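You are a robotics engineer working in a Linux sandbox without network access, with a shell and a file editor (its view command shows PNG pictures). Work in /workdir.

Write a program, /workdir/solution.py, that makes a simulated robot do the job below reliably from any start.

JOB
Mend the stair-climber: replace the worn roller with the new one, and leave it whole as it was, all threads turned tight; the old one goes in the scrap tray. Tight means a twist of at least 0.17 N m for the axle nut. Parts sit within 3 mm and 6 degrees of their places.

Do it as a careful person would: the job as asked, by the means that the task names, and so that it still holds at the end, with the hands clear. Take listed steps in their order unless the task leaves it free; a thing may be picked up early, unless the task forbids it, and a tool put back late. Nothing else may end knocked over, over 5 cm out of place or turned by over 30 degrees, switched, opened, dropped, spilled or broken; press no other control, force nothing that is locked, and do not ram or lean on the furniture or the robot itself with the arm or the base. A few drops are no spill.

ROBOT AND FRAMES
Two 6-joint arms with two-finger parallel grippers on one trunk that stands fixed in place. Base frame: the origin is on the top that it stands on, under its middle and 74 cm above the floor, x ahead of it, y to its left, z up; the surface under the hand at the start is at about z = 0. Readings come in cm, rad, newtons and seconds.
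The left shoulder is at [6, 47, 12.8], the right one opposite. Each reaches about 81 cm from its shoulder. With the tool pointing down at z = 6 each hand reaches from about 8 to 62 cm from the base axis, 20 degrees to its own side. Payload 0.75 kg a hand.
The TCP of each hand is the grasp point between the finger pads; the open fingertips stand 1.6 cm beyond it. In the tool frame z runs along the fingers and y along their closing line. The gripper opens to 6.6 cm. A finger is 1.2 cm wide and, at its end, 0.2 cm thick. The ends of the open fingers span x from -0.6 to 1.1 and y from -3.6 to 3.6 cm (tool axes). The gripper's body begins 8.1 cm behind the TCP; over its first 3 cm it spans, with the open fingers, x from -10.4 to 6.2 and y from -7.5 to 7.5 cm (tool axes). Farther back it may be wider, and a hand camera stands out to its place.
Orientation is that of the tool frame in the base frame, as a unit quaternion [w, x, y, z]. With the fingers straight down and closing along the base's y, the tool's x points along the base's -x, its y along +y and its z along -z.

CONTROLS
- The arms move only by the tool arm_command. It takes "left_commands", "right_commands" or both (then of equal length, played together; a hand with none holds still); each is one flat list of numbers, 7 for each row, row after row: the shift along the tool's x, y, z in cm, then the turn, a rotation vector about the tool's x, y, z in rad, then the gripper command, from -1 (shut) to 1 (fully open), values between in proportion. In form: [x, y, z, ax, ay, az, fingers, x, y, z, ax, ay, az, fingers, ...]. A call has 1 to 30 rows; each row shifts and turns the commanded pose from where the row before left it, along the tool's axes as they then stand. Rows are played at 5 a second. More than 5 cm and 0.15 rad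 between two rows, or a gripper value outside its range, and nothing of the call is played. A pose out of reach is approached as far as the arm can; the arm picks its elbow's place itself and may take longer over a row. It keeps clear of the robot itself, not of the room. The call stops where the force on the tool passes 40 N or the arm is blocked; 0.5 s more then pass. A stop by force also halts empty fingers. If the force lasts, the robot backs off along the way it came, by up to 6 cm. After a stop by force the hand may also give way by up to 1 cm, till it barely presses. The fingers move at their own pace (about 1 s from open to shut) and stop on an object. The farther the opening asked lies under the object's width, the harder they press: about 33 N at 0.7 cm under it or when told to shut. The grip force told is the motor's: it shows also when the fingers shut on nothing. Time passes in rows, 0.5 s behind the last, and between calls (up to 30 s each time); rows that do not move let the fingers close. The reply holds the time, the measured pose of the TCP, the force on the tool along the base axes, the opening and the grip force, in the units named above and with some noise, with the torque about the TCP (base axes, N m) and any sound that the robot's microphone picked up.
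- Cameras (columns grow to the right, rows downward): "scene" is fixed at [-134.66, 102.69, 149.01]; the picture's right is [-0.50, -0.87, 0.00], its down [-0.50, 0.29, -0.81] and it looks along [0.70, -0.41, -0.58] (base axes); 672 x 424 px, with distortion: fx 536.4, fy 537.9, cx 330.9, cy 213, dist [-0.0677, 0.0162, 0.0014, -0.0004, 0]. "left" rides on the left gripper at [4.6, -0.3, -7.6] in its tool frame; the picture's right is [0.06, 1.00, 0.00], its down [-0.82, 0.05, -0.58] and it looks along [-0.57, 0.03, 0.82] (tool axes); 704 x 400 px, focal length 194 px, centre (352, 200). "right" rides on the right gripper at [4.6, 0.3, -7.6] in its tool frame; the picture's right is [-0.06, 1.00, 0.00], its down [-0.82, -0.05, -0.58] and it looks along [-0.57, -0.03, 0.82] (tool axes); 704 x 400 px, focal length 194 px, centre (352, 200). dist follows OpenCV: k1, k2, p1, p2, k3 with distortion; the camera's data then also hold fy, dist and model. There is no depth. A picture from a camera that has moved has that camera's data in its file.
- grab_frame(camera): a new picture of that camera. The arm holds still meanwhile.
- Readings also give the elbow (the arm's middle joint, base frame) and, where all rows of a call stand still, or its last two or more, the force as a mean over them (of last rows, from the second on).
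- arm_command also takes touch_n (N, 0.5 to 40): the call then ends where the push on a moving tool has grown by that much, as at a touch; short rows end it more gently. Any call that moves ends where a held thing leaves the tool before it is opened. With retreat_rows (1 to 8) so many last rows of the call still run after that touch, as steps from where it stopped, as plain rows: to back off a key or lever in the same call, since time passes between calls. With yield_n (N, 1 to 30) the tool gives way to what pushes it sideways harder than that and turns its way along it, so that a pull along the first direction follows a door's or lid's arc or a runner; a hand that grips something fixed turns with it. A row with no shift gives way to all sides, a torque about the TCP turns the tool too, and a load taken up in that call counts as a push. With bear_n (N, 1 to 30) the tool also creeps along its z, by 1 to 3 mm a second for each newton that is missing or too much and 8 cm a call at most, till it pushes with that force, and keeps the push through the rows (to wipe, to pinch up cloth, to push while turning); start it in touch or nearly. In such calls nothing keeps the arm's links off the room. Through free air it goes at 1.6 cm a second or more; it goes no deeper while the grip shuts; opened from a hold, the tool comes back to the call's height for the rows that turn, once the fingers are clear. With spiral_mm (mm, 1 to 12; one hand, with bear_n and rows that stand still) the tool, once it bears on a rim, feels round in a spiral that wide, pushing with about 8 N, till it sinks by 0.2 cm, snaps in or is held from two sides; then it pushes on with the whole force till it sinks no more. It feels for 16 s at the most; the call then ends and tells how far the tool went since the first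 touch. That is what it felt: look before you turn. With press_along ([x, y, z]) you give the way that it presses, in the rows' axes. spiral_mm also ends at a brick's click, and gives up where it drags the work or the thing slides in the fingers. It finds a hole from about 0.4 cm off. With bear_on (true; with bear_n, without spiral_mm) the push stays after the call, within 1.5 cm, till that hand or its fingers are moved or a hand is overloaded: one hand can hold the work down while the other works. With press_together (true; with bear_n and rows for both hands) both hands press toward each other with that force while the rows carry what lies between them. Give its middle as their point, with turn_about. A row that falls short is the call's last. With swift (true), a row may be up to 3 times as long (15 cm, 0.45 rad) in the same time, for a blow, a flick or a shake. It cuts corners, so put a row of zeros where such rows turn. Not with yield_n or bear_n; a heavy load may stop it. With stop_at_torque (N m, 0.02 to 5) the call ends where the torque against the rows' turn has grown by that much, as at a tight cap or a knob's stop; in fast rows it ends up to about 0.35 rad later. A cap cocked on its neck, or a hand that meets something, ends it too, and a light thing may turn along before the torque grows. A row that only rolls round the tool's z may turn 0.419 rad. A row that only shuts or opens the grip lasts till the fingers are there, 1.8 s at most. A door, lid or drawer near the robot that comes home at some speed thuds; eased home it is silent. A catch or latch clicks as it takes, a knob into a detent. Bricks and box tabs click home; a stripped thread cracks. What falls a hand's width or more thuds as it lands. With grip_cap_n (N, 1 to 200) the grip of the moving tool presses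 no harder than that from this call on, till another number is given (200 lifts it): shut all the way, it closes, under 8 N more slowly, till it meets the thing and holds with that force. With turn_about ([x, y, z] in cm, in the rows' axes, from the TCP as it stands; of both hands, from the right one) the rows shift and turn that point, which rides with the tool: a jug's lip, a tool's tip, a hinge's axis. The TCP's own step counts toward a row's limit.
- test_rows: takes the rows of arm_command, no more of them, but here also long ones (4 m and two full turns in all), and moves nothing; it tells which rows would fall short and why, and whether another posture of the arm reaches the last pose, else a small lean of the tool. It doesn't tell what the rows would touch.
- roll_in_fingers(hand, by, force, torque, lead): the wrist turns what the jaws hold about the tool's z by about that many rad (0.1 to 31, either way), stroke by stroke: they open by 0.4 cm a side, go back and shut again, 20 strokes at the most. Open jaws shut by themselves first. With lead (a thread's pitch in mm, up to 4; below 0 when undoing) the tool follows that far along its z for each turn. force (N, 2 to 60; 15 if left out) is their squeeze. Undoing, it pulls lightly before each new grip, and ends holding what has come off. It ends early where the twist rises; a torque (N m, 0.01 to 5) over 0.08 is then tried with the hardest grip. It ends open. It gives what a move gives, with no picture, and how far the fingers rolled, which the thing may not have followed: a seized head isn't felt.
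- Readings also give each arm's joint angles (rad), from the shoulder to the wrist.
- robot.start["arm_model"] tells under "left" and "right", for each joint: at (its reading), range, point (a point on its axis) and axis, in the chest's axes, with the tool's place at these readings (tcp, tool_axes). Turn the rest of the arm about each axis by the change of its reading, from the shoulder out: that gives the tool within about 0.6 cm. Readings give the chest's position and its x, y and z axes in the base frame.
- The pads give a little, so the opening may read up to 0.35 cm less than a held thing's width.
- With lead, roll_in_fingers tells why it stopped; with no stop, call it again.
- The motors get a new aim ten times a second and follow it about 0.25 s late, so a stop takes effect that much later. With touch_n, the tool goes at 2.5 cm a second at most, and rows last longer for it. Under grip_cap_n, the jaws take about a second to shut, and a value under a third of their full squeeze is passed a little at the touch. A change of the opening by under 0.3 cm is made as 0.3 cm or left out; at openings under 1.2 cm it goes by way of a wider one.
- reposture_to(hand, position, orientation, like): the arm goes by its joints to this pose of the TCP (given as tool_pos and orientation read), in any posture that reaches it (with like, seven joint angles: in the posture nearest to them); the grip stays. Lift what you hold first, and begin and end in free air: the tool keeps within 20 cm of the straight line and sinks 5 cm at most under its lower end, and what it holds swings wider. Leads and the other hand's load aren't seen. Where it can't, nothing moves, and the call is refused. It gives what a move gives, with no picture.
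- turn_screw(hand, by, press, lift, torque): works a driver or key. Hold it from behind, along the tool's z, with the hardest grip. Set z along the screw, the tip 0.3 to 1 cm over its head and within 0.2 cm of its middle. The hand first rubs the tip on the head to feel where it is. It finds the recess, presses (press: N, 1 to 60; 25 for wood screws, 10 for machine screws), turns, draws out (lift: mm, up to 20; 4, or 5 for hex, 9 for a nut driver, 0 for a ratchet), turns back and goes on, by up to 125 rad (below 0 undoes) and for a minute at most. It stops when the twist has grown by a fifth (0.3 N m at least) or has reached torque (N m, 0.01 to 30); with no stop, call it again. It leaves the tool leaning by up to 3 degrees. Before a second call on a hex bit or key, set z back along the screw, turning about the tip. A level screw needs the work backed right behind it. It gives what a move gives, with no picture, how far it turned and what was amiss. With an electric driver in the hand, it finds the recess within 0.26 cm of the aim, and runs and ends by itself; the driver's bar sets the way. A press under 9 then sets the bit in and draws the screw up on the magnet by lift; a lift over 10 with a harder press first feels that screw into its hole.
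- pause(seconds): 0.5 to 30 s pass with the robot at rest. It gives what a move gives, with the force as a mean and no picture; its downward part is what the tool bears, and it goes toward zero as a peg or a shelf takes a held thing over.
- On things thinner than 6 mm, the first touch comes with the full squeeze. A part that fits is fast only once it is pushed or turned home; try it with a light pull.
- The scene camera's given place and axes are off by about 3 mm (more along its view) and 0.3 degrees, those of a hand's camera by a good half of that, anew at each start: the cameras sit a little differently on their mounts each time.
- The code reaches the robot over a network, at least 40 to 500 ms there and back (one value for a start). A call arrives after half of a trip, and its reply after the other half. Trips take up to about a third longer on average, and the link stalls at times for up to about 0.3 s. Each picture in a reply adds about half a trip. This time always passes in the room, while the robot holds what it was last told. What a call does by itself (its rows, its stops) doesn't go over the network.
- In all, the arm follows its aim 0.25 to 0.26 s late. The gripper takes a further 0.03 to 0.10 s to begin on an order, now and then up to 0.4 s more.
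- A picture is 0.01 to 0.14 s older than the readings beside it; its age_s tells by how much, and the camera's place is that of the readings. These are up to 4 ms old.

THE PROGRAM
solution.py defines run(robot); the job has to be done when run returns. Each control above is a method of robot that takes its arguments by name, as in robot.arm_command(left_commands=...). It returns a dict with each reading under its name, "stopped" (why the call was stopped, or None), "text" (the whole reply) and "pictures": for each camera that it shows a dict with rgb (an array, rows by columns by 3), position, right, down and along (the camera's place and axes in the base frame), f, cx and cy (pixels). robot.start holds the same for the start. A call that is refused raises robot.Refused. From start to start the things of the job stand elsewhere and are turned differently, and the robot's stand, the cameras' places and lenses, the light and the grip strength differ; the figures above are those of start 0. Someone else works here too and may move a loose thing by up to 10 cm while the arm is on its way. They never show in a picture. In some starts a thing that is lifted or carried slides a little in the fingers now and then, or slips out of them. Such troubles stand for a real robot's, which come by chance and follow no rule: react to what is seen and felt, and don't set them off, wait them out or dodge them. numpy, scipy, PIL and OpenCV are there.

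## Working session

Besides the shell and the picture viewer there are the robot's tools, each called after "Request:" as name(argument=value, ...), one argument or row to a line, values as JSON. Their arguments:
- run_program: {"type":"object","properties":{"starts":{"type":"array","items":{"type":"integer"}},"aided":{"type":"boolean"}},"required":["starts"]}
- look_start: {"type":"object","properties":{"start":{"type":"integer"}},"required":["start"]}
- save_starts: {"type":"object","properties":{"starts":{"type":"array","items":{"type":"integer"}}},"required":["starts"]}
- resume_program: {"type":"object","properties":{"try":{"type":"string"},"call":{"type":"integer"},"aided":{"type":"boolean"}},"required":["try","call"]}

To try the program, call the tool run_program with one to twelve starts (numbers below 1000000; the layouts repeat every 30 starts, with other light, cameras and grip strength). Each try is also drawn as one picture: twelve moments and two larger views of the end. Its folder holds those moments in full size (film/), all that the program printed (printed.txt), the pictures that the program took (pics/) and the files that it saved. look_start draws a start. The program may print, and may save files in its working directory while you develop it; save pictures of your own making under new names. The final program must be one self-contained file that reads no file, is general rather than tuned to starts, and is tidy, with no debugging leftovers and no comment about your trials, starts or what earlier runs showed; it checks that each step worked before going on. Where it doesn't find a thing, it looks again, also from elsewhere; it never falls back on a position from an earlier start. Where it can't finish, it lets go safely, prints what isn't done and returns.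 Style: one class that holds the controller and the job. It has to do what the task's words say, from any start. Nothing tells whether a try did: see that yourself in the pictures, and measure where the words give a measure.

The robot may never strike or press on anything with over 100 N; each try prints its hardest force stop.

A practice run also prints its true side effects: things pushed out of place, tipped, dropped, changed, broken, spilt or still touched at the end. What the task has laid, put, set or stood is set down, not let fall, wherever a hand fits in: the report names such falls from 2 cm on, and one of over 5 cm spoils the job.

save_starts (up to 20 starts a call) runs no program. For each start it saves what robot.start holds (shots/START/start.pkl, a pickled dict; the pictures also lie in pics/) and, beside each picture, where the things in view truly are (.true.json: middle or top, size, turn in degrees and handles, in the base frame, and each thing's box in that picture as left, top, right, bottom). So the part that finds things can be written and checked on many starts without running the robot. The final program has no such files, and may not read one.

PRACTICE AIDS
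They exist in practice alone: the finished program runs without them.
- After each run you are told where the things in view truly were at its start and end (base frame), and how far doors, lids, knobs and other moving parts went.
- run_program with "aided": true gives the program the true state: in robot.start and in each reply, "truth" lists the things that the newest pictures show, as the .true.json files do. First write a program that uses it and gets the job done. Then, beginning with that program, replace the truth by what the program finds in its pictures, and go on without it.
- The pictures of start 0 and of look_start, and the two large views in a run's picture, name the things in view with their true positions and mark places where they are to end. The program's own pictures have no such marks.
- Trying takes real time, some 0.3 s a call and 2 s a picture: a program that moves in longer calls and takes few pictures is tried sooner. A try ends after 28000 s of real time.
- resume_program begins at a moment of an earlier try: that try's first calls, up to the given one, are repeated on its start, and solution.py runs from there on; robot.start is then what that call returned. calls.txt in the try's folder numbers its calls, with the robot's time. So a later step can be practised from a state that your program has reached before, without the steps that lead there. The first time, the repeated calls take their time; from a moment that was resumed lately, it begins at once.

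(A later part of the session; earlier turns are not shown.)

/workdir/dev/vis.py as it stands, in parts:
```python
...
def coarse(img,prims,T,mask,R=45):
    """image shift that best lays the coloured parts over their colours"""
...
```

```bash
cd /workdir; cat > dev/main.py <<'E'
"""Mend the stair-climber: swap its worn roller for the new one and build it up again."""
from types import SimpleNamespace as Data

import cv2
import numpy as np
from scipy.spatial.transform import Rotation

JOINTS = [0, 1, 3, 4, 5, 6]
SLACK = np.array([4.0, 16.0, 9.5, 5.0, 5.5, 5.5]) * 1e-3
TIP = 1.6
OPEN = 6.6
AXLES = [5.2 * np.array([np.cos(a), np.sin(a)]) for a in np.radians([0, 120, 240])]


def frame(position=(0, 0, 0), turn=(0, 0, 0)):
    pose = np.eye(4)
    pose[:3, :3] = Rotation.from_rotvec(turn).as_matrix()
    pose[:3, 3] = position
    return pose


def frame_of(position, axes):
    return frame(position, Rotation.from_matrix(np.transpose(axes)).as_rotvec())


def turn_of(pose):
    return Rotation.from_matrix(pose[:3, :3]).as_rotvec()


def inv(pose):
    return np.linalg.inv(pose)


def apply(pose, points):
    return np.asarray(points) @ pose[:3, :3].T + pose[:3, 3]


def downward(position, yaw):
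    return frame(position, (0, 0, yaw)) @ np.diag([-1.0, 1.0, -1.0, 1.0])


def ramp(x, low, high):
    return np.clip((x - low) / (high - low), 0, 1)


def lathe(profile, centre=(0, 0), sides=40):
    a = np.arange(sides) * 2 * np.pi / sides
    return np.vstack([np.c_[centre[0] + r * np.cos(a), centre[1] + r * np.sin(a), np.full(sides, z)]
                      for r, z in profile])


def box(x, y, z):
    return np.array([[a, b, c] for a in x for b in y for c in z], float)


def likeness(colour, rgb):
    r, g, b = rgb[..., 0], rgb[..., 1], rgb[..., 2]
    top = rgb.max(-1) + 8
    if colour == "red":
        return ramp((r - g) / top, 0.35, 0.55) * ramp((g - b) / top, 0.16, 0.06)
    if colour == "orange":
        return ramp((r - g) / top, 0.17, 0.32) * ramp((g - b) / top, 0.06, 0.16)
    if colour == "yellow":
        return ramp((np.minimum(r, g) - b) / top, 0.3, 0.5) * ramp((r - g) / top, 0.3, 0.2)
    if colour == "blue":
        return ramp((b - r) / top, -0.1, 0.15)
    if colour == "dark":
        return ramp(top, 150, 70)
    return None


class Mender:
    def __init__(self, robot):
        self.robot = robot
        self.reading = robot.start
        self.arms = {hand: self.make_arm(hand) for hand in ("left", "right")}
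        self.site = None
        self.worn = None
        self.mounted = {"cap", "collar", "plate", "spacer", "worn", "nut0", "nut1", "nut2"}

    # ------------------------------------------------------------ kinematics

    def make_arm(self, hand):
        start = self.robot.start
        model = start["arm_model"][hand]
        chest = frame_of(start["chest position"], start["chest axes"])
        axes = np.array(model["axis"])[JOINTS] @ chest[:3, :3].T
        arm = Data(hand=hand, at=np.array(model["at"])[JOINTS], limits=np.array(model["range"])[JOINTS],
                   points=apply(chest, np.array(model["point"])[JOINTS]),
                   axes=axes / np.linalg.norm(axes, axis=1, keepdims=True),
                   tool=chest @ frame_of(model["tcp"], model["tool_axes"]),
                   errors=np.zeros(8), fix=np.eye(4), sightings=[], opening=OPEN, held=None,
                   way=np.zeros(6), bias=np.zeros(6))
        arm.q = self.read_joints(arm)
        arm.command = arm.q.copy()
        arm.given_mount = inv(self.forward(arm, arm.q)[0]) @ self.camera_of(start["pictures"][hand])
        arm.mount = arm.given_mount
        return arm

    @staticmethod
    def camera_of(picture):
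        return frame_of(picture["position"], [picture[k] for k in ("right", "down", "along")])

    @staticmethod
    def forward(arm, q):
        turns = Rotation.from_rotvec(arm.axes * (q - arm.at)[:, None]).as_matrix()
        pose, points, axes = np.eye(4), [], []
        for turn, point, axis in zip(turns, arm.points, arm.axes):
            points.append(apply(pose, point))
            axes.append(pose[:3, :3] @ axis)
            step = np.eye(4)
            step[:3, :3], step[:3, 3] = turn, point - turn @ point
            pose = pose @ step
        pose = pose @ arm.tool
        return pose, np.vstack([np.cross(axes, pose[:3, 3] - points).T, np.transpose(axes)])

    @staticmethod
    def gap(goal, pose):
        return np.r_[goal[:3, 3] - pose[:3, 3], turn_of(goal @ inv(pose))]

    def modelled(self, arm, q, errors):
        jacobian = self.forward(arm, q)[1]
        q = q + errors[:6]
        q[1:3] -= errors[6:] * jacobian[2, 1:3] / 35
        return self.forward(arm, q)

    def tool_pose(self, arm, q=None):
        return arm.fix @ self.modelled(arm, arm.q if q is None else q, arm.errors)[0]

    def solve(self, arm, goal, q, true=True):
        goal = inv(arm.fix) @ goal if true else goal
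        for _ in range(40):
            pose, jacobian = self.modelled(arm, q, arm.errors) if true else self.forward(arm, q)
            step = np.linalg.lstsq(jacobian, self.gap(goal, pose), rcond=None)[0]
            q = q + step * min(1, 0.3 / max(abs(step).max(), 1e-9))
            if abs(step).max() < 2e-5:
                return q
        return None

    def read_joints(self, arm):
        q = np.array(self.reading[arm.hand + "_joint angles"])[JOINTS]
        pose, jacobian = self.forward(arm, q)
        told = frame(self.reading[arm.hand + "_tool_pos"],
                     Rotation.from_quat(np.roll(self.reading[arm.hand + "_orientation"], -1)).as_rotvec())
        weight = 1 / np.array([0.012] * 3 + [8e-4] * 3)
        rows = np.vstack([np.eye(6) / 8e-4, jacobian * weight[:, None]])
        return q + np.linalg.lstsq(rows, np.r_[np.zeros(6), self.gap(told, pose) * weight], rcond=None)[0]

    # ---------------------------------------------------------------- motion

    def take_reading(self, reply):
        self.reading = reply
        for arm in self.arms.values():
            arm.q = self.read_joints(arm)

    def width(self, arm):
        return self.reading[arm.hand + "_width"]

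    def play(self, arm, commands, rest=1, **options):
        grip = 2 * arm.opening / OPEN - 1
        rows, last = [], self.forward(arm, arm.command)[0]
        for command in commands:
            pose = self.forward(arm, command)[0]
            step = inv(last) @ pose
            count = int(max(np.linalg.norm(step[:3, 3]) / 4.8, np.linalg.norm(turn_of(step)) / 0.145)) + 1
            for k in range(count):
                back = frame(turn=-turn_of(step) * k / count)
                rows.append([*apply(back, step[:3, 3] / count), *turn_of(step) / count, grip])
            last = pose
            arm.command = command
        rows += [[0, 0, 0, 0, 0, 0, grip]] * rest
        for k in range(0, len(rows), 30):
            flat = [float(v) for row in rows[k:k + 30] for v in row]
            self.take_reading(self.robot.arm_command(**{arm.hand + "_commands": flat}, **options))
            if self.reading["stopped"]:
                self.lose_command(arm)
                return False
        return True

    def lose_command(self, arm):
        arm.command = arm.q + arm.bias
        arm.way = np.zeros(6)

    def move(self, arm, *goals, pace=3.0, rest=1, free=True):
        path, q, last = [], arm.q, self.tool_pose(arm)
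        for goal in goals:
            gap = self.gap(goal, last)
            length = max(np.linalg.norm(gap[:3]) / pace, np.linalg.norm(gap[3:]) / 0.135)
            shares = list(np.linspace(0, 1, int(length) + 2)[1:])
            if goal is goals[-1]:
                shares.insert(-1, 1 - shares[0] * 0.2)
            for share in shares:
                pose = frame(turn=gap[3:] * share) @ last
                pose[:3, 3] = last[:3, 3] + gap[:3] * share
                q = self.solve(arm, pose, q)
                if q is None:
                    raise RuntimeError("a pose is out of reach")
                path.append(q)
            last = goal
        commands, lag, turning, moved = [], arm.command - arm.q, arm.q.copy(), np.zeros(6, bool)
        for q in path:
            going = abs(q - turning) > 0.003
            arm.way[going] = np.sign(q - turning)[going]
            turning[going], moved = q[going], moved | going
            lag = np.where(going, arm.bias + arm.way * SLACK, lag)
            commands.append(q + lag)
        done = self.play(arm, commands, rest)
        if done and free:
            seen = arm.command - arm.q - arm.way * SLACK
            arm.bias[moved] += 0.6 * (seen - arm.bias)[moved]
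        return done

    def settle(self, arm, goal, point=(0, 0, TIP), across=0.04, height=0.1, lean=0.012):
        for attempt in range(9):
            pose = self.tool_pose(arm)
            miss = np.r_[apply(goal, point) - apply(pose, point), turn_of(goal @ inv(pose))]
            if np.hypot(*miss[:2]) < across and abs(miss[2]) < height and np.linalg.norm(miss[3:]) < lean:
                return True
            jacobian = self.forward(arm, arm.q)[1]
            jacobian[:3] += np.cross(jacobian[3:].T, pose[:3, :3] @ point).T
            weight = 1 / np.array([across / 2, across / 2, height, lean, lean, lean])
            cost = np.full(6, 10.0)
            for _ in range(3):
                step = np.linalg.lstsq(np.vstack([jacobian * weight[:, None], np.diag(cost)]),
                                       np.r_[miss * weight, np.zeros(6)], rcond=None)[0]
                cost[step * arm.way < 0] = (SLACK * 1.5e4)[step * arm.way < 0]
            way = np.where(abs(step) > 7e-4, np.sign(step), arm.way)
            command = arm.command + 0.85 * step + 0.6 * (way - arm.way) * SLACK
            arm.way = way
            self.play(arm, [command], rest=2)
        return False

    def push(self, arm, force):
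        jacobian = self.forward(arm, arm.q)[1]
        return -force * jacobian[2] / 100 / np.array([50, 120, 200, 50, 40, 10])

    def jaws(self, arm, opening, **options):
        arm.opening = opening
        self.play(arm, [], rest=2, **options)

    # ---------------------------------------------------------------- vision

    def snap(self, arm):
        picture = self.robot.grab_frame(camera=arm.hand)["pictures"][arm.hand]
        arm.q = self.solve(arm, self.camera_of(picture) @ inv(arm.given_mount), arm.q, true=False)
        view = Data(image=picture["rgb"].astype(np.float32), f=picture["f"], q=arm.q, width=self.width(arm),
                    centre=np.array([picture["cx"], picture["cy"]]) - 0.5)
        view.camera = self.tool_pose(arm) @ arm.mount
        view.mask = self.finger_mask(arm, view)
        return view

    @staticmethod
    def project(view, points):
        return points[..., :2] / np.maximum(points[..., 2:], 0.3) * view.f + view.centre

    def finger_mask(self, arm, view):
        mask = np.zeros(view.image.shape[:2], np.uint8)
        pieces = ([(0.75, 0.13, 1.89), (0.75, 0.23, 1.89), (-0.29, 0.13, 1.89), (-1.6, 0.1, -5.7), (1.85, 1.65, -2.9),
                   (1.5, 0.1, -5.7), (1.0, 3.0, -5.7)],
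                  [(1.75, 1.5, -2.4), (2.0, 4.5, -2.6), (1.0, 7.0, -4.0), (-1.0, 7.0, -6.0), (-1.6, 0.1, -6.0)])
        for side in (-1, 1):
            for piece in pieces:
                points = (np.array(piece) + (0, view.width / 2, 0)) * (1, side, 1)
                self.cover(mask, self.project(view, apply(inv(arm.mount), points)), 4)
        return mask

    @staticmethod
    def cover(mask, pixels, rim):
        hull = cv2.convexHull(np.round(np.clip(pixels, -3000, 3000) * 8).astype(np.int32))
        cv2.fillConvexPoly(mask, hull, 1, shift=3)
        cv2.polylines(mask, [hull], True, 1, rim, shift=3)

    def outline(self, view, points):
        pixels = self.project(view, points)
        hull = cv2.convexHull(pixels.astype(np.float32), returnPoints=False)[:, 0]
        hull = np.r_[hull, hull[0]]
        sides = np.diff(pixels[hull], axis=0)
        lengths = np.maximum(np.hypot(*sides.T), 1e-6)
        ends = np.r_[0, np.cumsum(lengths)]
        count = int(np.clip(ends[-1] / 2.5, 8, 400))
        along = (np.arange(count) + 0.5) * ends[-1] / count
        k = np.searchsorted(ends, along) - 1
        share, a, b = (along - ends[k]) / lengths[k], points[hull[k]], points[hull[k + 1]]
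        share = share * a[:, 2] / (share * a[:, 2] + (1 - share) * b[:, 2])
        return a + share[:, None] * (b - a), (sides / lengths[:, None])[k][:, ::-1] * (1, -1)

    def visible(self, view, shapes, pose, mask):
        mask, eye, found = mask.copy(), inv(pose)[:3, 3], []
        rows, columns = mask.shape
        order = sorted(shapes, key=lambda s: (-round(s[0][:, 2].min(), 2), np.hypot(*(s[0].mean(0) - eye)[:2])))
        for cloud, colour, solid in order:
            points = apply(pose, cloud)
            if points[:, 2].min() < 1:
                continue
            if colour:
                samples, normals = self.outline(view, points)
                u, v = np.round(self.project(view, samples)).astype(int).T
                seen = (u > 2) & (u < columns - 3) & (v > 2) & (v < rows - 3)
                seen[seen] = mask[v[seen], u[seen]] == 0
                if seen.any():
                    found.append((colour, samples[seen], normals[seen], cloud))
            if solid:
                self.cover(mask, self.project(view, points), 3)
        return found, mask

    @staticmethod
    def find_edges(view, pixels, normals, colour, reach):
        steps = np.arange(-reach - 2, reach + 2.01, 0.5)
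        strip = 0
        for side in (-0.8, 0, 0.8):
            grid = (pixels + side * normals[:, ::-1] * (1, -1))[:, None] + steps[None, :, None] * normals[:, None]
            strip = strip + cv2.remap(view.image, grid.astype(np.float32), None, cv2.INTER_LINEAR,
                                      borderMode=cv2.BORDER_REPLICATE) / 3
        slope, steps = np.linalg.norm(strip[:, 2:] - strip[:, :-2], axis=-1), steps[1:-1]
        response = np.minimum(slope / (0.25 * strip.mean(-1)[:, 1:-1] + 12), 1.5)
        alike = likeness(colour.lstrip("-"), strip)
        if alike is not None:
            alike = np.pad(-alike if colour[0] == "-" else alike, ((0, 0), (2, 2)), "edge")
            response *= np.clip(alike[:, :-6] - alike[:, 6:], 0, 1)
        response *= np.exp(-0.5 * (steps / (reach + 1)) ** 2)
        response[:, :3] = response[:, -3:] = 0
        each, peak = np.arange(len(pixels)), response.argmax(1)
        strength = response[each, peak]
        window = np.clip(peak[:, None] + np.arange(-2, 3), 0, len(steps) - 1)
        peak = window[each, slope[each[:, None], window].argmax(1)]
        window = np.clip(peak[:, None] + np.arange(-2, 3), 0, len(steps) - 1)
        mass = slope[each[:, None], window]
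        mass = np.maximum(mass - 0.4 * mass.max(1, keepdims=True), 0) + 1e-6
        return (mass * steps[window]).sum(1) / mass.sum(1), ramp(strength, 0.1, 0.5)

    def fit(self, view, shapes, prior, spread, mask=None, reaches=(6, 4, 2, 2), pose=None):
        pose = prior if pose is None else pose
        stiffness = np.diag(1 / np.array(spread, float) ** 2)
        for reach in reaches:
            found = self.visible(view, shapes, pose, view.mask if mask is None else mask)[0]
            if not found:
                return Data(pose=pose, share=0.0, count=0)
            edges = [self.find_edges(view, self.project(view, s), n, colour, reach) for colour, s, n, _ in found]
            offsets, strength = (np.concatenate([e[k] for e in edges]) for k in (0, 1))
            samples, normals = (np.concatenate([f[k] for f in found]) for k in (1, 2))
            hits = self.project(view, samples) + normals * offsets[:, None]
            own = apply(inv(pose), samples)
            for k in range(6):
                points = apply(pose, own)
                miss = ((hits - self.project(view, points)) * normals).sum(1)
                slope = np.c_[normals, -(normals * points[:, :2]).sum(1) / points[:, 2]] * view.f / points[:, 2:]
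                slope = slope @ pose[:3, :3]
                jacobian = np.c_[slope, np.cross(own, slope)]
                weight = strength / (1 + (miss / max(0.7, reach * 0.6 ** k)) ** 2) ** 2
                drift = inv(prior) @ pose
                information = (jacobian.T * weight) @ jacobian
                step = np.linalg.solve(information + stiffness, (jacobian.T * weight) @ miss
                                       - stiffness @ np.r_[drift[:3, 3], turn_of(drift)])
                pose = pose @ frame(step[:3], step[3:])
        good = (abs(miss) < 1.0) & (strength > 0.2)
        return Data(pose=pose, share=good.mean(), count=int(good.sum()), information=information,
                    pixels=self.project(view, points), good=good)

    def calibrate_mount(self, arm, view):
        lines = (((0.75, 0.23, 1.894), (1.531, 1.34, -1.5), 24), ((-0.288, 0.13, 1.894), (0.75, 0.13, 1.894), 7),
                 ((-1.302, 0.13, -4.0), (-0.288, 0.13, 1.894), 40))

        def sample(x):
            mount = frame(x[:3]) @ arm.given_mount @ frame(turn=x[3:])
            pixels, normals = [], []
            for side in (-1, 1):
                for a, b, count in lines:
                    points = (np.linspace(a, b, count + 4)[2:-2] + (0, view.width / 2, 0)) * (1, side, 1)
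                    line = self.project(view, apply(inv(mount), points))
                    along = (line[-1] - line[0]) / np.linalg.norm(line[-1] - line[0])
                    pixels.append(line)
                    normals.append(np.tile(side * along[::-1] * (1, -1), (count, 1)))
            return mount, np.vstack(pixels), np.vstack(normals)

        x, stiffness = np.zeros(6), np.diag(1 / np.array([0.17] * 3 + [0.003] * 3) ** 2)
        for reach in (14, 14, 10, 6, 3, 3, 2):
            _, pixels, normals = sample(x)
            miss, strength = self.find_edges(view, pixels, normals, "dark", reach)
            weight = 2 * strength / (1 + (miss * 3 / reach) ** 2) ** 2
            jacobian = np.array([((sample(x + d * 1e-3)[1] - pixels) * normals).sum(1) / 1e-3 for d in np.eye(6)]).T
            x = x + np.linalg.solve((jacobian.T * weight) @ jacobian + stiffness,
                                    (jacobian.T * weight) @ miss - stiffness @ x)
        arm.mount = sample(x)[0]
        return weight.mean() > 0.6

    # ----------------------------------------------------------------- shapes

    @staticmethod
    def shapes(kind):
        if kind in ("roller", "worn"):
            tyre = lathe([(2.59, 0), (2.78, 0.47), (2.78, 1.53), (2.59, 2.0)])
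            if kind == "worn":
                return [(tyre, "any", True)]
            return [(tyre, "orange", True), (lathe([(1.93, 1.9)]), "-orange", False)]
        if kind == "nut":
            return [(lathe([(1.18, 0.3), (1.18, 1.55), (1.13, 1.6)]), "yellow", True),
                    (lathe([(0.31, 1.6)], sides=20), "-yellow", False)]
        if kind == "cap":
            return [(lathe([(1.4, 0), (1.4, 1.43), (1.03, 1.7), (0.3, 1.8)]), "red", True)]
        if kind == "collar":
            return [(lathe([(1.5, 0), (1.5, 1.0)]), None, True)]
        if kind == "spacer":
            return [(lathe([(1.05, 0), (1.05, 1.0)]), None, True)]
        arms = [(np.vstack([lathe([(1.3, 0), (1.3, 0.5)], axle), lathe([(1.3, 0), (1.3, 0.5)], sides=12)]), "blue", True)
                for axle in AXLES]
        return arms + [(lathe([(2.2, 0.05), (2.2, 0.5)]), None, True), (lathe([(1.8, 0.5), (1.8, 1.5)]), None, True)]

    def seat(self, name):
        axle = AXLES[int(name[-1]) if name[-1].isdigit() else self.worn]
        kind = name.rstrip("012")
        height = {"cap": 9.3, "collar": 8.2, "plate": 6.7, "nut": 7.2, "spacer": 5.7, "roller": 3.7, "worn": 3.7}[kind]
        return frame((0, 0, height) if kind in ("cap", "collar", "plate") else (*axle, height))

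    def climber(self):
        shapes = [(box((-5.43, 5.43), (-5.43, 5.43), (0, 0.68)), "blue", True),
                  (lathe([(0.6, 6.7), (0.6, 10.6)]), None, True)]
        names = list(self.mounted)
        for k, axle in enumerate(AXLES):
            shapes.append((np.vstack([lathe([(1.3, 3.0), (1.3, 3.7)], c, 16) for c in (axle, (0, 0))]), None, True))
            if k != self.worn:
                names += [f"roller{k}", f"spacer{k}"]
        for name in names:
            shapes += [(apply(self.seat(name), cloud), colour, solid)
                       for cloud, colour, solid in self.shapes(name.rstrip("012"))]
        return shapes

    # ------------------------------------------------------------ calibration

    def sight(self, arm, view, reaches=(6, 4, 2, 2), learn=True, pose=None):
        fit = self.fit(view, self.climber(), inv(view.camera) @ self.site if pose is None else pose,
                       [1, 1, 1, 0.1, 0.1, 0.1], reaches=reaches)
        if fit.share < 0.4 or fit.count < 80:
            return False
        view.camera = self.site @ inv(fit.pose)
        if learn:
            arm.sightings.append((view.q, view.camera @ inv(arm.mount)))
            self.learn_errors(arm)
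        arm.fix = view.camera @ inv(arm.mount) @ inv(self.modelled(arm, view.q, arm.errors)[0])
        return True

    def learn_errors(self, arm):
        spread = np.r_[[0.05] * 6, 0.02, 0.02, 3, 3, 0.1]

        def misses(x):
            shift = self.site @ frame((*x[8:10], 0), (0, 0, x[10])) @ inv(self.site)
            gaps = [self.gap(shift @ seen, self.modelled(arm, q, x[:8])[0]) for q, seen in arm.sightings]
            return np.r_[(np.array(gaps) / ([0.08] * 3 + [0.005] * 3)).ravel(), x / spread], shift

        x = np.r_[arm.errors, 0, 0, 0]
        free = 11 if arm.hand == "right" else 8
        for _ in range(2):
            miss = misses(x)[0]
            jacobian = np.array([(misses(x + d * 1e-4)[0] - miss) / 1e-4 for d in np.eye(11)[:free]]).T
            x[:free] -= np.linalg.lstsq(jacobian, miss, rcond=None)[0]
        arm.errors = x[:8]
        return misses(x)[1]
E
cat > dev/wrap.py <<'E'


# ======================= development harness (not part of the final program)
import pickle as _pk, time as _time, os as _os, traceback as _tb
np.set_printoptions(suppress=True, linewidth=200, precision=2)
class _Rec:
    def __init__(s, robot):
        s._r = robot; s.start = robot.start; s.Refused = robot.Refused; s.n = 0; s.log = open('log.txt', 'w'); s.truth = robot.start.get('truth'); s.t0 = _time.time()
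    def say(s, *a): print(f'[{s.n}]', *a, file=s.log, flush=True)
    def __getattr__(s, name):
        def call(**kw):
            r = getattr(s._r, name)(**kw); s.n += 1
            if r.get('truth'): s.truth = r['truth']
            if name not in ('grab_frame',):
                known = ('clock', 'left', 'right', 'chest')
                extra = [l for l in r['text'].split('\n') if not l.startswith(known)]
                if extra or r['stopped'] or name != 'arm_command': s.say('  !', name, {k: v for k, v in kw.items() if 'commands' not in k}, r['stopped'], extra)
            return r
        return call
def say(*a): REC.say(*a)
def truth(name): return [(t['centre'], t['yaw'], t['tilt']) for t in (REC.truth or []) if name in t['name']]
def harness(robot):
    global REC
    REC = _Rec(robot); _os.makedirs('v', exist_ok=True)
    snap0 = Mender.snap
    def snap(self, arm):
        v = snap0(self, arm); v.n = REC.n
        d = dict(vars(v)); d['image'] = None; d['mask'] = None
        cv2.imwrite(f'v/{REC.n:04d}.png', v.image.astype('u1')[..., ::-1])
        _pk.dump(dict(view=d, hand=arm.hand, mount=arm.mount, site=self.site, mounted=set(self.mounted), held=arm.held, worn=self.worn, truth=REC.truth), open(f'v/{REC.n:04d}.pkl', 'wb'))
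        return v
    Mender.snap = snap
    return REC
def save_state(m, tag):
    d = {k: v for k, v in vars(m).items() if k not in ('robot', 'reading')}
    _pk.dump((REC.n, d), open(f'state_{tag}.pkl', 'wb')); say('STATE', tag, 'real', round(_time.time() - REC.t0), 'clock', m.reading['clock'])
def load_state(robot, path):
    m = Mender.__new__(Mender); n, d = _pk.load(open(path, 'rb')); vars(m).update(d); m.robot = robot; m.reading = robot.start; REC.n = n
    return m
def status(m, arm, tag=''):
    p = m.tool_pose(arm); h = arm.hand; r = m.reading; s = inv(m.site) @ p
    say(tag, 'tip', apply(s, (0, 0, TIP)), 'ax', np.degrees(s[:2, 2]), 'lag', np.round((arm.command - arm.q) * 1e3).astype(int), 'F', r[h + '_wrist_force'], 'Tz', r[h + '_torque'][2], 'w', r[h + '_width'], r[h + '_finger_force'])
E
cat > dev/e4.py <<'E'
import sys; sys.path.insert(0,'/workdir/dev')
def run(robot):
    robot=harness(robot); m=Mender(robot); R=m.arms['right']; L=m.arms['left']
    T={t['name']:t for t in robot.start['truth']}; H=np.array(T['hub cap']['centre']); H[2]=0
    m.site=frame(H); m.worn=2; rad=np.radians
    m.move(L,downward((22,36,26),rad(-30)))
    m.move(R,downward((19,-22,27),rad(55)))
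    v=m.snap(R); say(m.calibrate_mount(R,v),R.mount[:3,3]-R.given_mount[:3,3])
    import vis,geo
    for k,(d,y) in enumerate([((0,0,19),74),((0,0,15),20),((0,0,15),130),((0,-6,15),74)]):
        m.move(R,downward(H+d,rad(y)),rest=3); v=m.snap(R); P=inv(v.camera)@m.site
        if k==0: P=vis.coarse(v.image,geo.model(geo.G),P,v.mask)
        say(m.sight(R,v,(10,7,4,2,2),pose=P),np.degrees(R.errors),R.fix[:3,3]); R.fix=np.eye(4)
    save_state(m,'cal')
    def grab(name,z,yaw,opening):
        c=(m.site@m.seat(name))[:3,3]; g=downward(c+(0,0,z+TIP),rad(yaw)); m.jaws(R,opening)
        top=downward((c[0],c[1],14.5),rad(yaw))
        m.move(R,top,frame((0,0,2.2))@g,rest=2); v=m.snap(R); say(m.sight(R,v)); status(m,R,name+' hover')
        m.move(R,g,pace=0.8,rest=2); status(m,R,'down')
        for i in range(2):
            v=m.snap(R); say(m.sight(R,v,learn=False)); status(m,R,'seen'); say(m.settle(R,g)); status(m,R,'settled')
        m.jaws(R,0); status(m,R,'shut'); v=m.snap(R); m.sight(R,v,learn=False); status(m,R,'shut seen'); m.mounted.discard(name)
        return g
    def park(name,xy,z,opening):
        R.fix=np.eye(4); p=m.tool_pose(R); up=p.copy(); up[2,3]=15.5; m.move(R,up); m.snap(R); say(truth(name[:3]))
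        g=downward((*xy,z+TIP),rad(60)); m.move(R,downward((*xy,14.5),rad(60)),frame((0,0,1.0))@g,rest=2); m.snap(R); status(m,R,'over table')
        m.move(R,frame((0,0,-0.2))@g,pace=0.4,free=False); status(m,R,'on table'); m.jaws(R,opening); m.snap(R)
        m.move(R,frame((0,0,3))@g); m.snap(R); say(truth(name[:3])); m.move(R,downward((*xy,14.5),rad(60)))
    g=grab('cap',0.3,74,4.5)
    c0=R.command.copy()
    for f in range(4,50,4):
        m.play(R,[c0-m.push(R,f)],rest=1); status(m,R,f'pull {f}')
        if m.tool_pose(R)[2,3]>g[2,3]+0.8: break
    park('cap',(H[0]+12,-24),0.3,4.5)
    grab('collar',0.2,74,4.5); park('collar',(H[0]+12,-30),0.2,4.5)
    save_state(m,'collar')
    g=grab('nut2',0.45,60,4.0)
    for i in range(3):
        m.take_reading(robot.roll_in_fingers(hand='right',by=-12,force=25,lead=-1.5)); m.lose_command(R); status(m,R,'rolled'); m.snap(R); say(truth('nut'))
        if m.reading['right_finger_force']>3: break
    m.snap(R)
E
cat dev/main.py dev/wrap.py dev/e4.py > solution.py
```

```text
(no output)
```

Request:
run_program(
  starts=[0],
  aided=true,
)

```text
start 0: the program ran to its end; ended at 342 s after 115 calls; force stops 0; side effects: none; picture: runs/007_start0/film.png
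truly, at the start (base frame, cm): inner star plate middle [17.8, -10.0, 5.4], turned -90.0 degrees; trolley roller middle [21.7, -10.0, 4.7], turned -90.0 degrees; trolley roller middle [13.9, -5.5, 4.7], turned -90.0 degrees; roller middle [2.6, -14.3, 1.0], turned -66.0 degrees; outer star plate middle [17.8, -10.0, 7.5], turned -90.0 degrees; axle nut middle [21.7, -10.0, 8.0], turned -90.0 degrees; axle nut middle [13.9, -5.5, 8.0], turned -90.0 degrees; hub cap middle [16.5, -10.0, 10.2], turned -90.0 degrees; worn roller middle [13.9, -14.5, 4.7], turned -90.0 degrees; scrap top [19.5, 19.9, 0.4], turned -85.0 degrees; climber leaflet middle [40.4, -21.1, 13.3], turned -85.0 degrees; scrap tray middle [19.5, 19.9, 1.5], turned -85.0 degrees
truly, at the end (base frame, cm): inner star plate middle [17.7, -10.0, 5.4], turned -89.0 degrees; trolley roller middle [21.6, -9.9, 4.7], turned -89.0 degrees; trolley roller middle [13.7, -5.6, 4.7], turned -89.0 degrees; roller middle [2.6, -14.3, 1.0], turned -66.0 degrees; outer star plate middle [17.7, -10.0, 7.5], turned -89.0 degrees; hub collar middle [28.0, -29.9, 0.5], turned -105.0 degrees; axle nut middle [21.6, -10.0, 8.0], turned -89.0 degrees; axle nut middle [13.8, -5.6, 8.0], turned -89.0 degrees; axle nut middle [13.9, -14.6, 8.4], turned -78.0 degrees; hub cap middle [28.4, -23.9, 0.9], turned -105.0 degrees; worn roller middle [13.9, -14.6, 4.7], turned -89.0 degrees; scrap top [19.5, 19.9, 0.4], turned -85.0 degrees; climber leaflet middle [40.4, -21.1, 13.3], turned -85.0 degrees; scrap tray middle [19.5, 19.9, 1.5], turned -85.0 degrees
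```

```bash
cd /workdir; cat runs/007_start0/log.txt | tr -s ' ' | cut -c1-420; tail -5 runs/007_start0/calls.txt | cut -c1-200
```

```text
[3] True [ 0.18 0.01 -0.18]
[5] True [-0.11 0.19 -0.16 0.1 -1.6 0.41 0.03 -0.02] [-0.23 0.43 -0. ]
[7] True [-0.04 0.28 -0.03 -0.03 -1.6 0.78 -0.04 -0.16] [-0.25 0.31 -0.06]
[9] True [-0.09 0.4 -0.22 0.07 -1.62 0.51 -0.02 -0.14] [-0.35 0.44 0.06]
[11] True [ 0.17 0.52 -0.04 0.05 -1.7 2.19 -0.29 -0.05] [-0.3 0.02 -0.03]
[11] STATE cal real 13 clock 19.6
[14] True
[14] cap hover tip [-0.41 -0.22 11.62] ax [-0.12 -0.45] lag [ 0 5 5 11 -9 -6] F [0.0, -0.8, 4.2] Tz -0.02 w 4.5 0.0
[15] down tip [ 0.14 -0.09 9.49] ax [ 0.09 -0.2 ] lag [ -4 3 6 14 -7 -11] F [-0.7, 0.5, 4.2] Tz -0.03 w 4.5 0.0
[16] True
[16] seen tip [ 0.06 -0.12 9.43] ax [ 0.01 -0.27] lag [ -5 4 4 13 -8 -12] F [-0.7, 0.5, 4.2] Tz -0.03 w 4.5 0.0
[21] True
[21] settled tip [0.01 0.03 9.67] ax [0.08 0.08] lag [ 2 -26 -9 6 3 -6] F [0.7, 0.1, -5.5] Tz -0.03 w 4.5 0.1
[22] True
[22] seen tip [-0.04 -0.02 9.66] ax [-0. -0.07] lag [ 2 -24 -11 4 3 -6] F [0.7, 0.1, -5.5] Tz -0.03 w 4.5 0.1
[31] False
[31] settled tip [-0.08 -0.13 9.48] ax [ 0.07 -0.23] lag [ -3 -22 1 17 6 -7] F [3.5, 9.5, -0.2] Tz -0.02 w 4.5 0.0
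[32] shut tip [-0.01 -0.19 9.48] ax [ 0.11 -0.25] lag [ -1 -21 0 18 6 -7] F [4.6, 9.9, -0.5] Tz 0.01 w 2.64 32.7
[33] shut seen tip [-0.08 -0.28 9.46] ax [-0.01 -0.31] lag [ -1 -20 -3 17 5 -7] F [4.6, 9.9, -0.5] Tz 0.01 w 2.64 32.7
[34] pull 4 tip [-0.02 -0.2 9.49] ax [ 0.07 -0.2 ] lag [ -1 -34 -5 18 6 -6] F [4.1, 8.4, -7.5] Tz 0.05 w 2.64 32.9
[35] ! arm_command {} None ['heard: pop']
[35] pull 8 tip [-0.03 -0.13 10.19] ax [0.32 0.69] lag [ -1 -30 -9 17 4 -6] F [0.8, 0.5, -6.5] Tz 0.04 w 2.64 32.8
[36] pull 12 tip [-0.09 0.01 10.89] ax [0.49 1.76] lag [ -3 -26 -12 15 4 -6] F [1.5, 1.0, -6.5] Tz 0.08 w 2.64 32.9
[38] [([16.3, -9.8, 14.7], -90.0, 2)]
[40] over table tip [ 11.97 -13.86 1.47] ax [-0.1 0.5] lag [-4 9 9 4 -9 -5] F [0.4, -0.1, 4.9] Tz -0.02 w 2.64 33.0
[41] on table tip [ 12.13 -14.01 0.24] ax [0.32 0.27] lag [-2 12 9 2 -6 0] F [0.4, 0.5, 5.8] Tz -0.03 w 2.64 33.0
[45] [([28.4, -23.9, 0.9], -105.0, 0)]
[49] True
[49] collar hover tip [-0.39 -0.22 10.24] ax [-0.12 -0.53] lag [ 0 7 1 10 -1 -4] F [1.2, -0.5, 5.0] Tz 0.04 w 4.44 0.0
[50] down tip [ 0.15 -0.1 8.24] ax [ 0.09 -0.38] lag [ -5 2 8 13 -5 -13] F [-0.3, 0.4, 4.3] Tz -0.04 w 4.44 0.0
[51] True
[51] seen tip [ 0.09 -0.17 8.19] ax [ 0.06 -0.45] lag [ -5 3 4 12 -6 -14] F [-0.3, 0.4, 4.3] Tz -0.04 w 4.44 0.0
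[60] False
[60] settled tip [0.09 0.01 8.39] ax [0.31 0.15] lag [ 1 -27 6 11 -4 -5] F [3.3, 10.9, 0.2] Tz -0.01 w 4.44 0.0
[61] True
[61] seen tip [ 0.03 -0.09 8.37] ax [0.14 0.07] lag [ 1 -26 3 9 -5 -4] F [3.3, 10.9, 0.2] Tz -0.01 w 4.44 0.0
[70] False
[70] settled tip [-0.02 0.06 8.52] ax [-0.05 0.15] lag [ 3 2 -3 14 -1 1] F [-1.9, -8.3, -1.3] Tz -0.04 w 4.44 0.0
[71] shut tip [-0.01 0.08 8.53] ax [0.13 0.13] lag [ 1 2 -3 17 -1 -4] F [-1.5, -6.6, -0.2] Tz 0.03 w 2.79 33.1
[72] shut seen tip [-0.07 -0. 8.53] ax [0.03 0.09] lag [ 2 3 -5 15 -2 -3] F [-1.5, -6.6, -0.2] Tz 0.03 w 2.79 33.1
[74] [([16.2, -10.0, 14.2], -91.0, 0)]
[76] over table tip [ 12.23 -20.13 1.3 ] ax [0.48 0.19] lag [ 0 7 10 2 -3 -2] F [0.3, 2.2, 4.3] Tz -0.07 w 2.79 32.7
[77] on table tip [ 11.98 -19.94 0.32] ax [0.49 0.33] lag [ 2 18 8 13 -4 2] F [1.9, -1.7, 11.0] Tz 0.12 w 2.79 33.7
[81] [([28.0, -29.9, 0.5], -105.0, 0)]
[82] STATE collar real 78 clock 106.4
[85] True
[85] nut2 hover tip [-3.1 -4.73 9.5 ] ax [ 0.46 -0.37] lag [-3 13 2 16 -3 -5] F [0.6, 0.4, 4.5] Tz 0.01 w 3.99 0.0
[86] down tip [-2.45 -4.63 7.49] ax [-0.16 -0.55] lag [ -3 5 10 16 -11 -11] F [0.0, 0.0, 4.0] Tz -0.01 w 3.99 0.2
[87] True
[87] seen tip [-2.52 -4.67 7.48] ax [-0.3 -0.56] lag [ -2 6 8 13 -11 -10] F [0.0, 0.0, 4.0] Tz -0.01 w 3.99 0.2
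[96] False
[96] settled tip [-2.7 -4.52 7.76] ax [-0.03 -0.02] lag [ -9 -2 -4 19 0 -13] F [-1.7, -4.0, -2.7] Tz 0.03 w 3.99 0.0
[97] True
[97] seen tip [-2.75 -4.58 7.74] ax [-0.14 -0.08] lag [-10 -1 -6 18 0 -13] F [-1.7, -4.0, -2.7] Tz 0.03 w 3.99 0.0
[106] False
[106] settled tip [-2.54 -4.47 7.62] ax [0.19 0.12] lag [ -4 -19 6 15 -1 -10] F [1.6, 7.1, 1.9] Tz 0.02 w 3.99 0.1
[107] shut tip [-2.53 -4.43 7.61] ax [0.17 0.22] lag [ -4 -19 6 14 1 -9] F [1.4, 6.3, 2.0] Tz -0.01 w 2.37 33.2
[108] shut seen tip [-2.6 -4.5 7.59] ax [ 0.15 -0.08] lag [ -3 -18 4 12 0 -9] F [1.4, 6.3, 2.0] Tz -0.01 w 2.37 33.2
[109] ! roll_in_fingers {'hand': 'right', 'by': -12, 'force': 25, 'lead': -1.5} None ['fingers rolled: -9.093', 'strokes: 5']
[109] rolled tip [-2.76 -4.79 8.1 ] ax [0.38 0.1 ] lag [-1 -8 0 11 -3 -6] F [0.8, -0.4, 0.2] Tz -0.01 w 6.54 0.2
[110] [([21.7, -9.9, 8.0], -89.0, 0), ([13.8, -5.5, 8.0], -89.0, 0), ([13.9, -14.5, 8.2], 72.0, 0)]
[111] ! roll_in_fingers {'hand': 'right', 'by': -12, 'force': 25, 'lead': -1.5} None ['fingers rolled: -6.981', 'strokes: 6']
[111] rolled tip [-2.4 -4.46 8.44] ax [ 0.73 -0.71] lag [-1 -8 0 11 -3 -6] F [-0.3, -0.4, 0.4] Tz -0.03 w 3.81 0.1
[112] [([21.6, -9.9, 8.0], -88.0, 0), ([13.7, -5.6, 8.0], -88.0, 0), ([14.0, -14.6, 8.3], 106.0, 0)]
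[113] ! roll_in_fingers {'hand': 'right', 'by': -12, 'force': 25, 'lead': -1.5} None ['fingers rolled: -9.425', 'strokes: 4']
[113] rolled tip [-2.57 -4.49 8.64] ax [ 0.53 -0.79] lag [-1 -8 0 11 -3 -6] F [0.0, 0.0, 0.1] Tz 0.02 w 6.6 0.2
[114] [([21.6, -10.0, 8.0], -89.0, 0), ([13.8, -5.6, 8.0], -89.0, 0), ([13.9, -14.6, 8.4], -78.0, 0)]
111 276.8 s roll_in_fingers
112 276.9 s grab_frame
113 341.4 s roll_in_fingers
114 341.5 s grab_frame
115 341.8 s grab_frame
```

```bash
cd /workdir; ls; ls dev runs; wc -l dev/*.py
```

```text
dev
m.png
m2.png
pics
runs
shots
solution.py
start0
tr.py
tr2.py
dev:
__pycache__
base.py
e1.py
e2.py
e3.py
e4.py
geo.py
kin.py
main.py
mont.py
t1.pkl
t1.py
t2.py
vis.py
wrap.py

runs:
003_start0
004_start0
005_start1
005_start15
005_start16
005_start3
006_start1
006_start16
007_start0
   39 dev/base.py
   20 dev/e1.py
   41 dev/e2.py
   42 dev/e3.py
   41 dev/e4.py
   19 dev/geo.py
   28 dev/kin.py
  456 dev/main.py
   10 dev/mont.py
   42 dev/t1.py
   68 dev/t2.py
  107 dev/vis.py
   42 dev/wrap.py
  955 total
```

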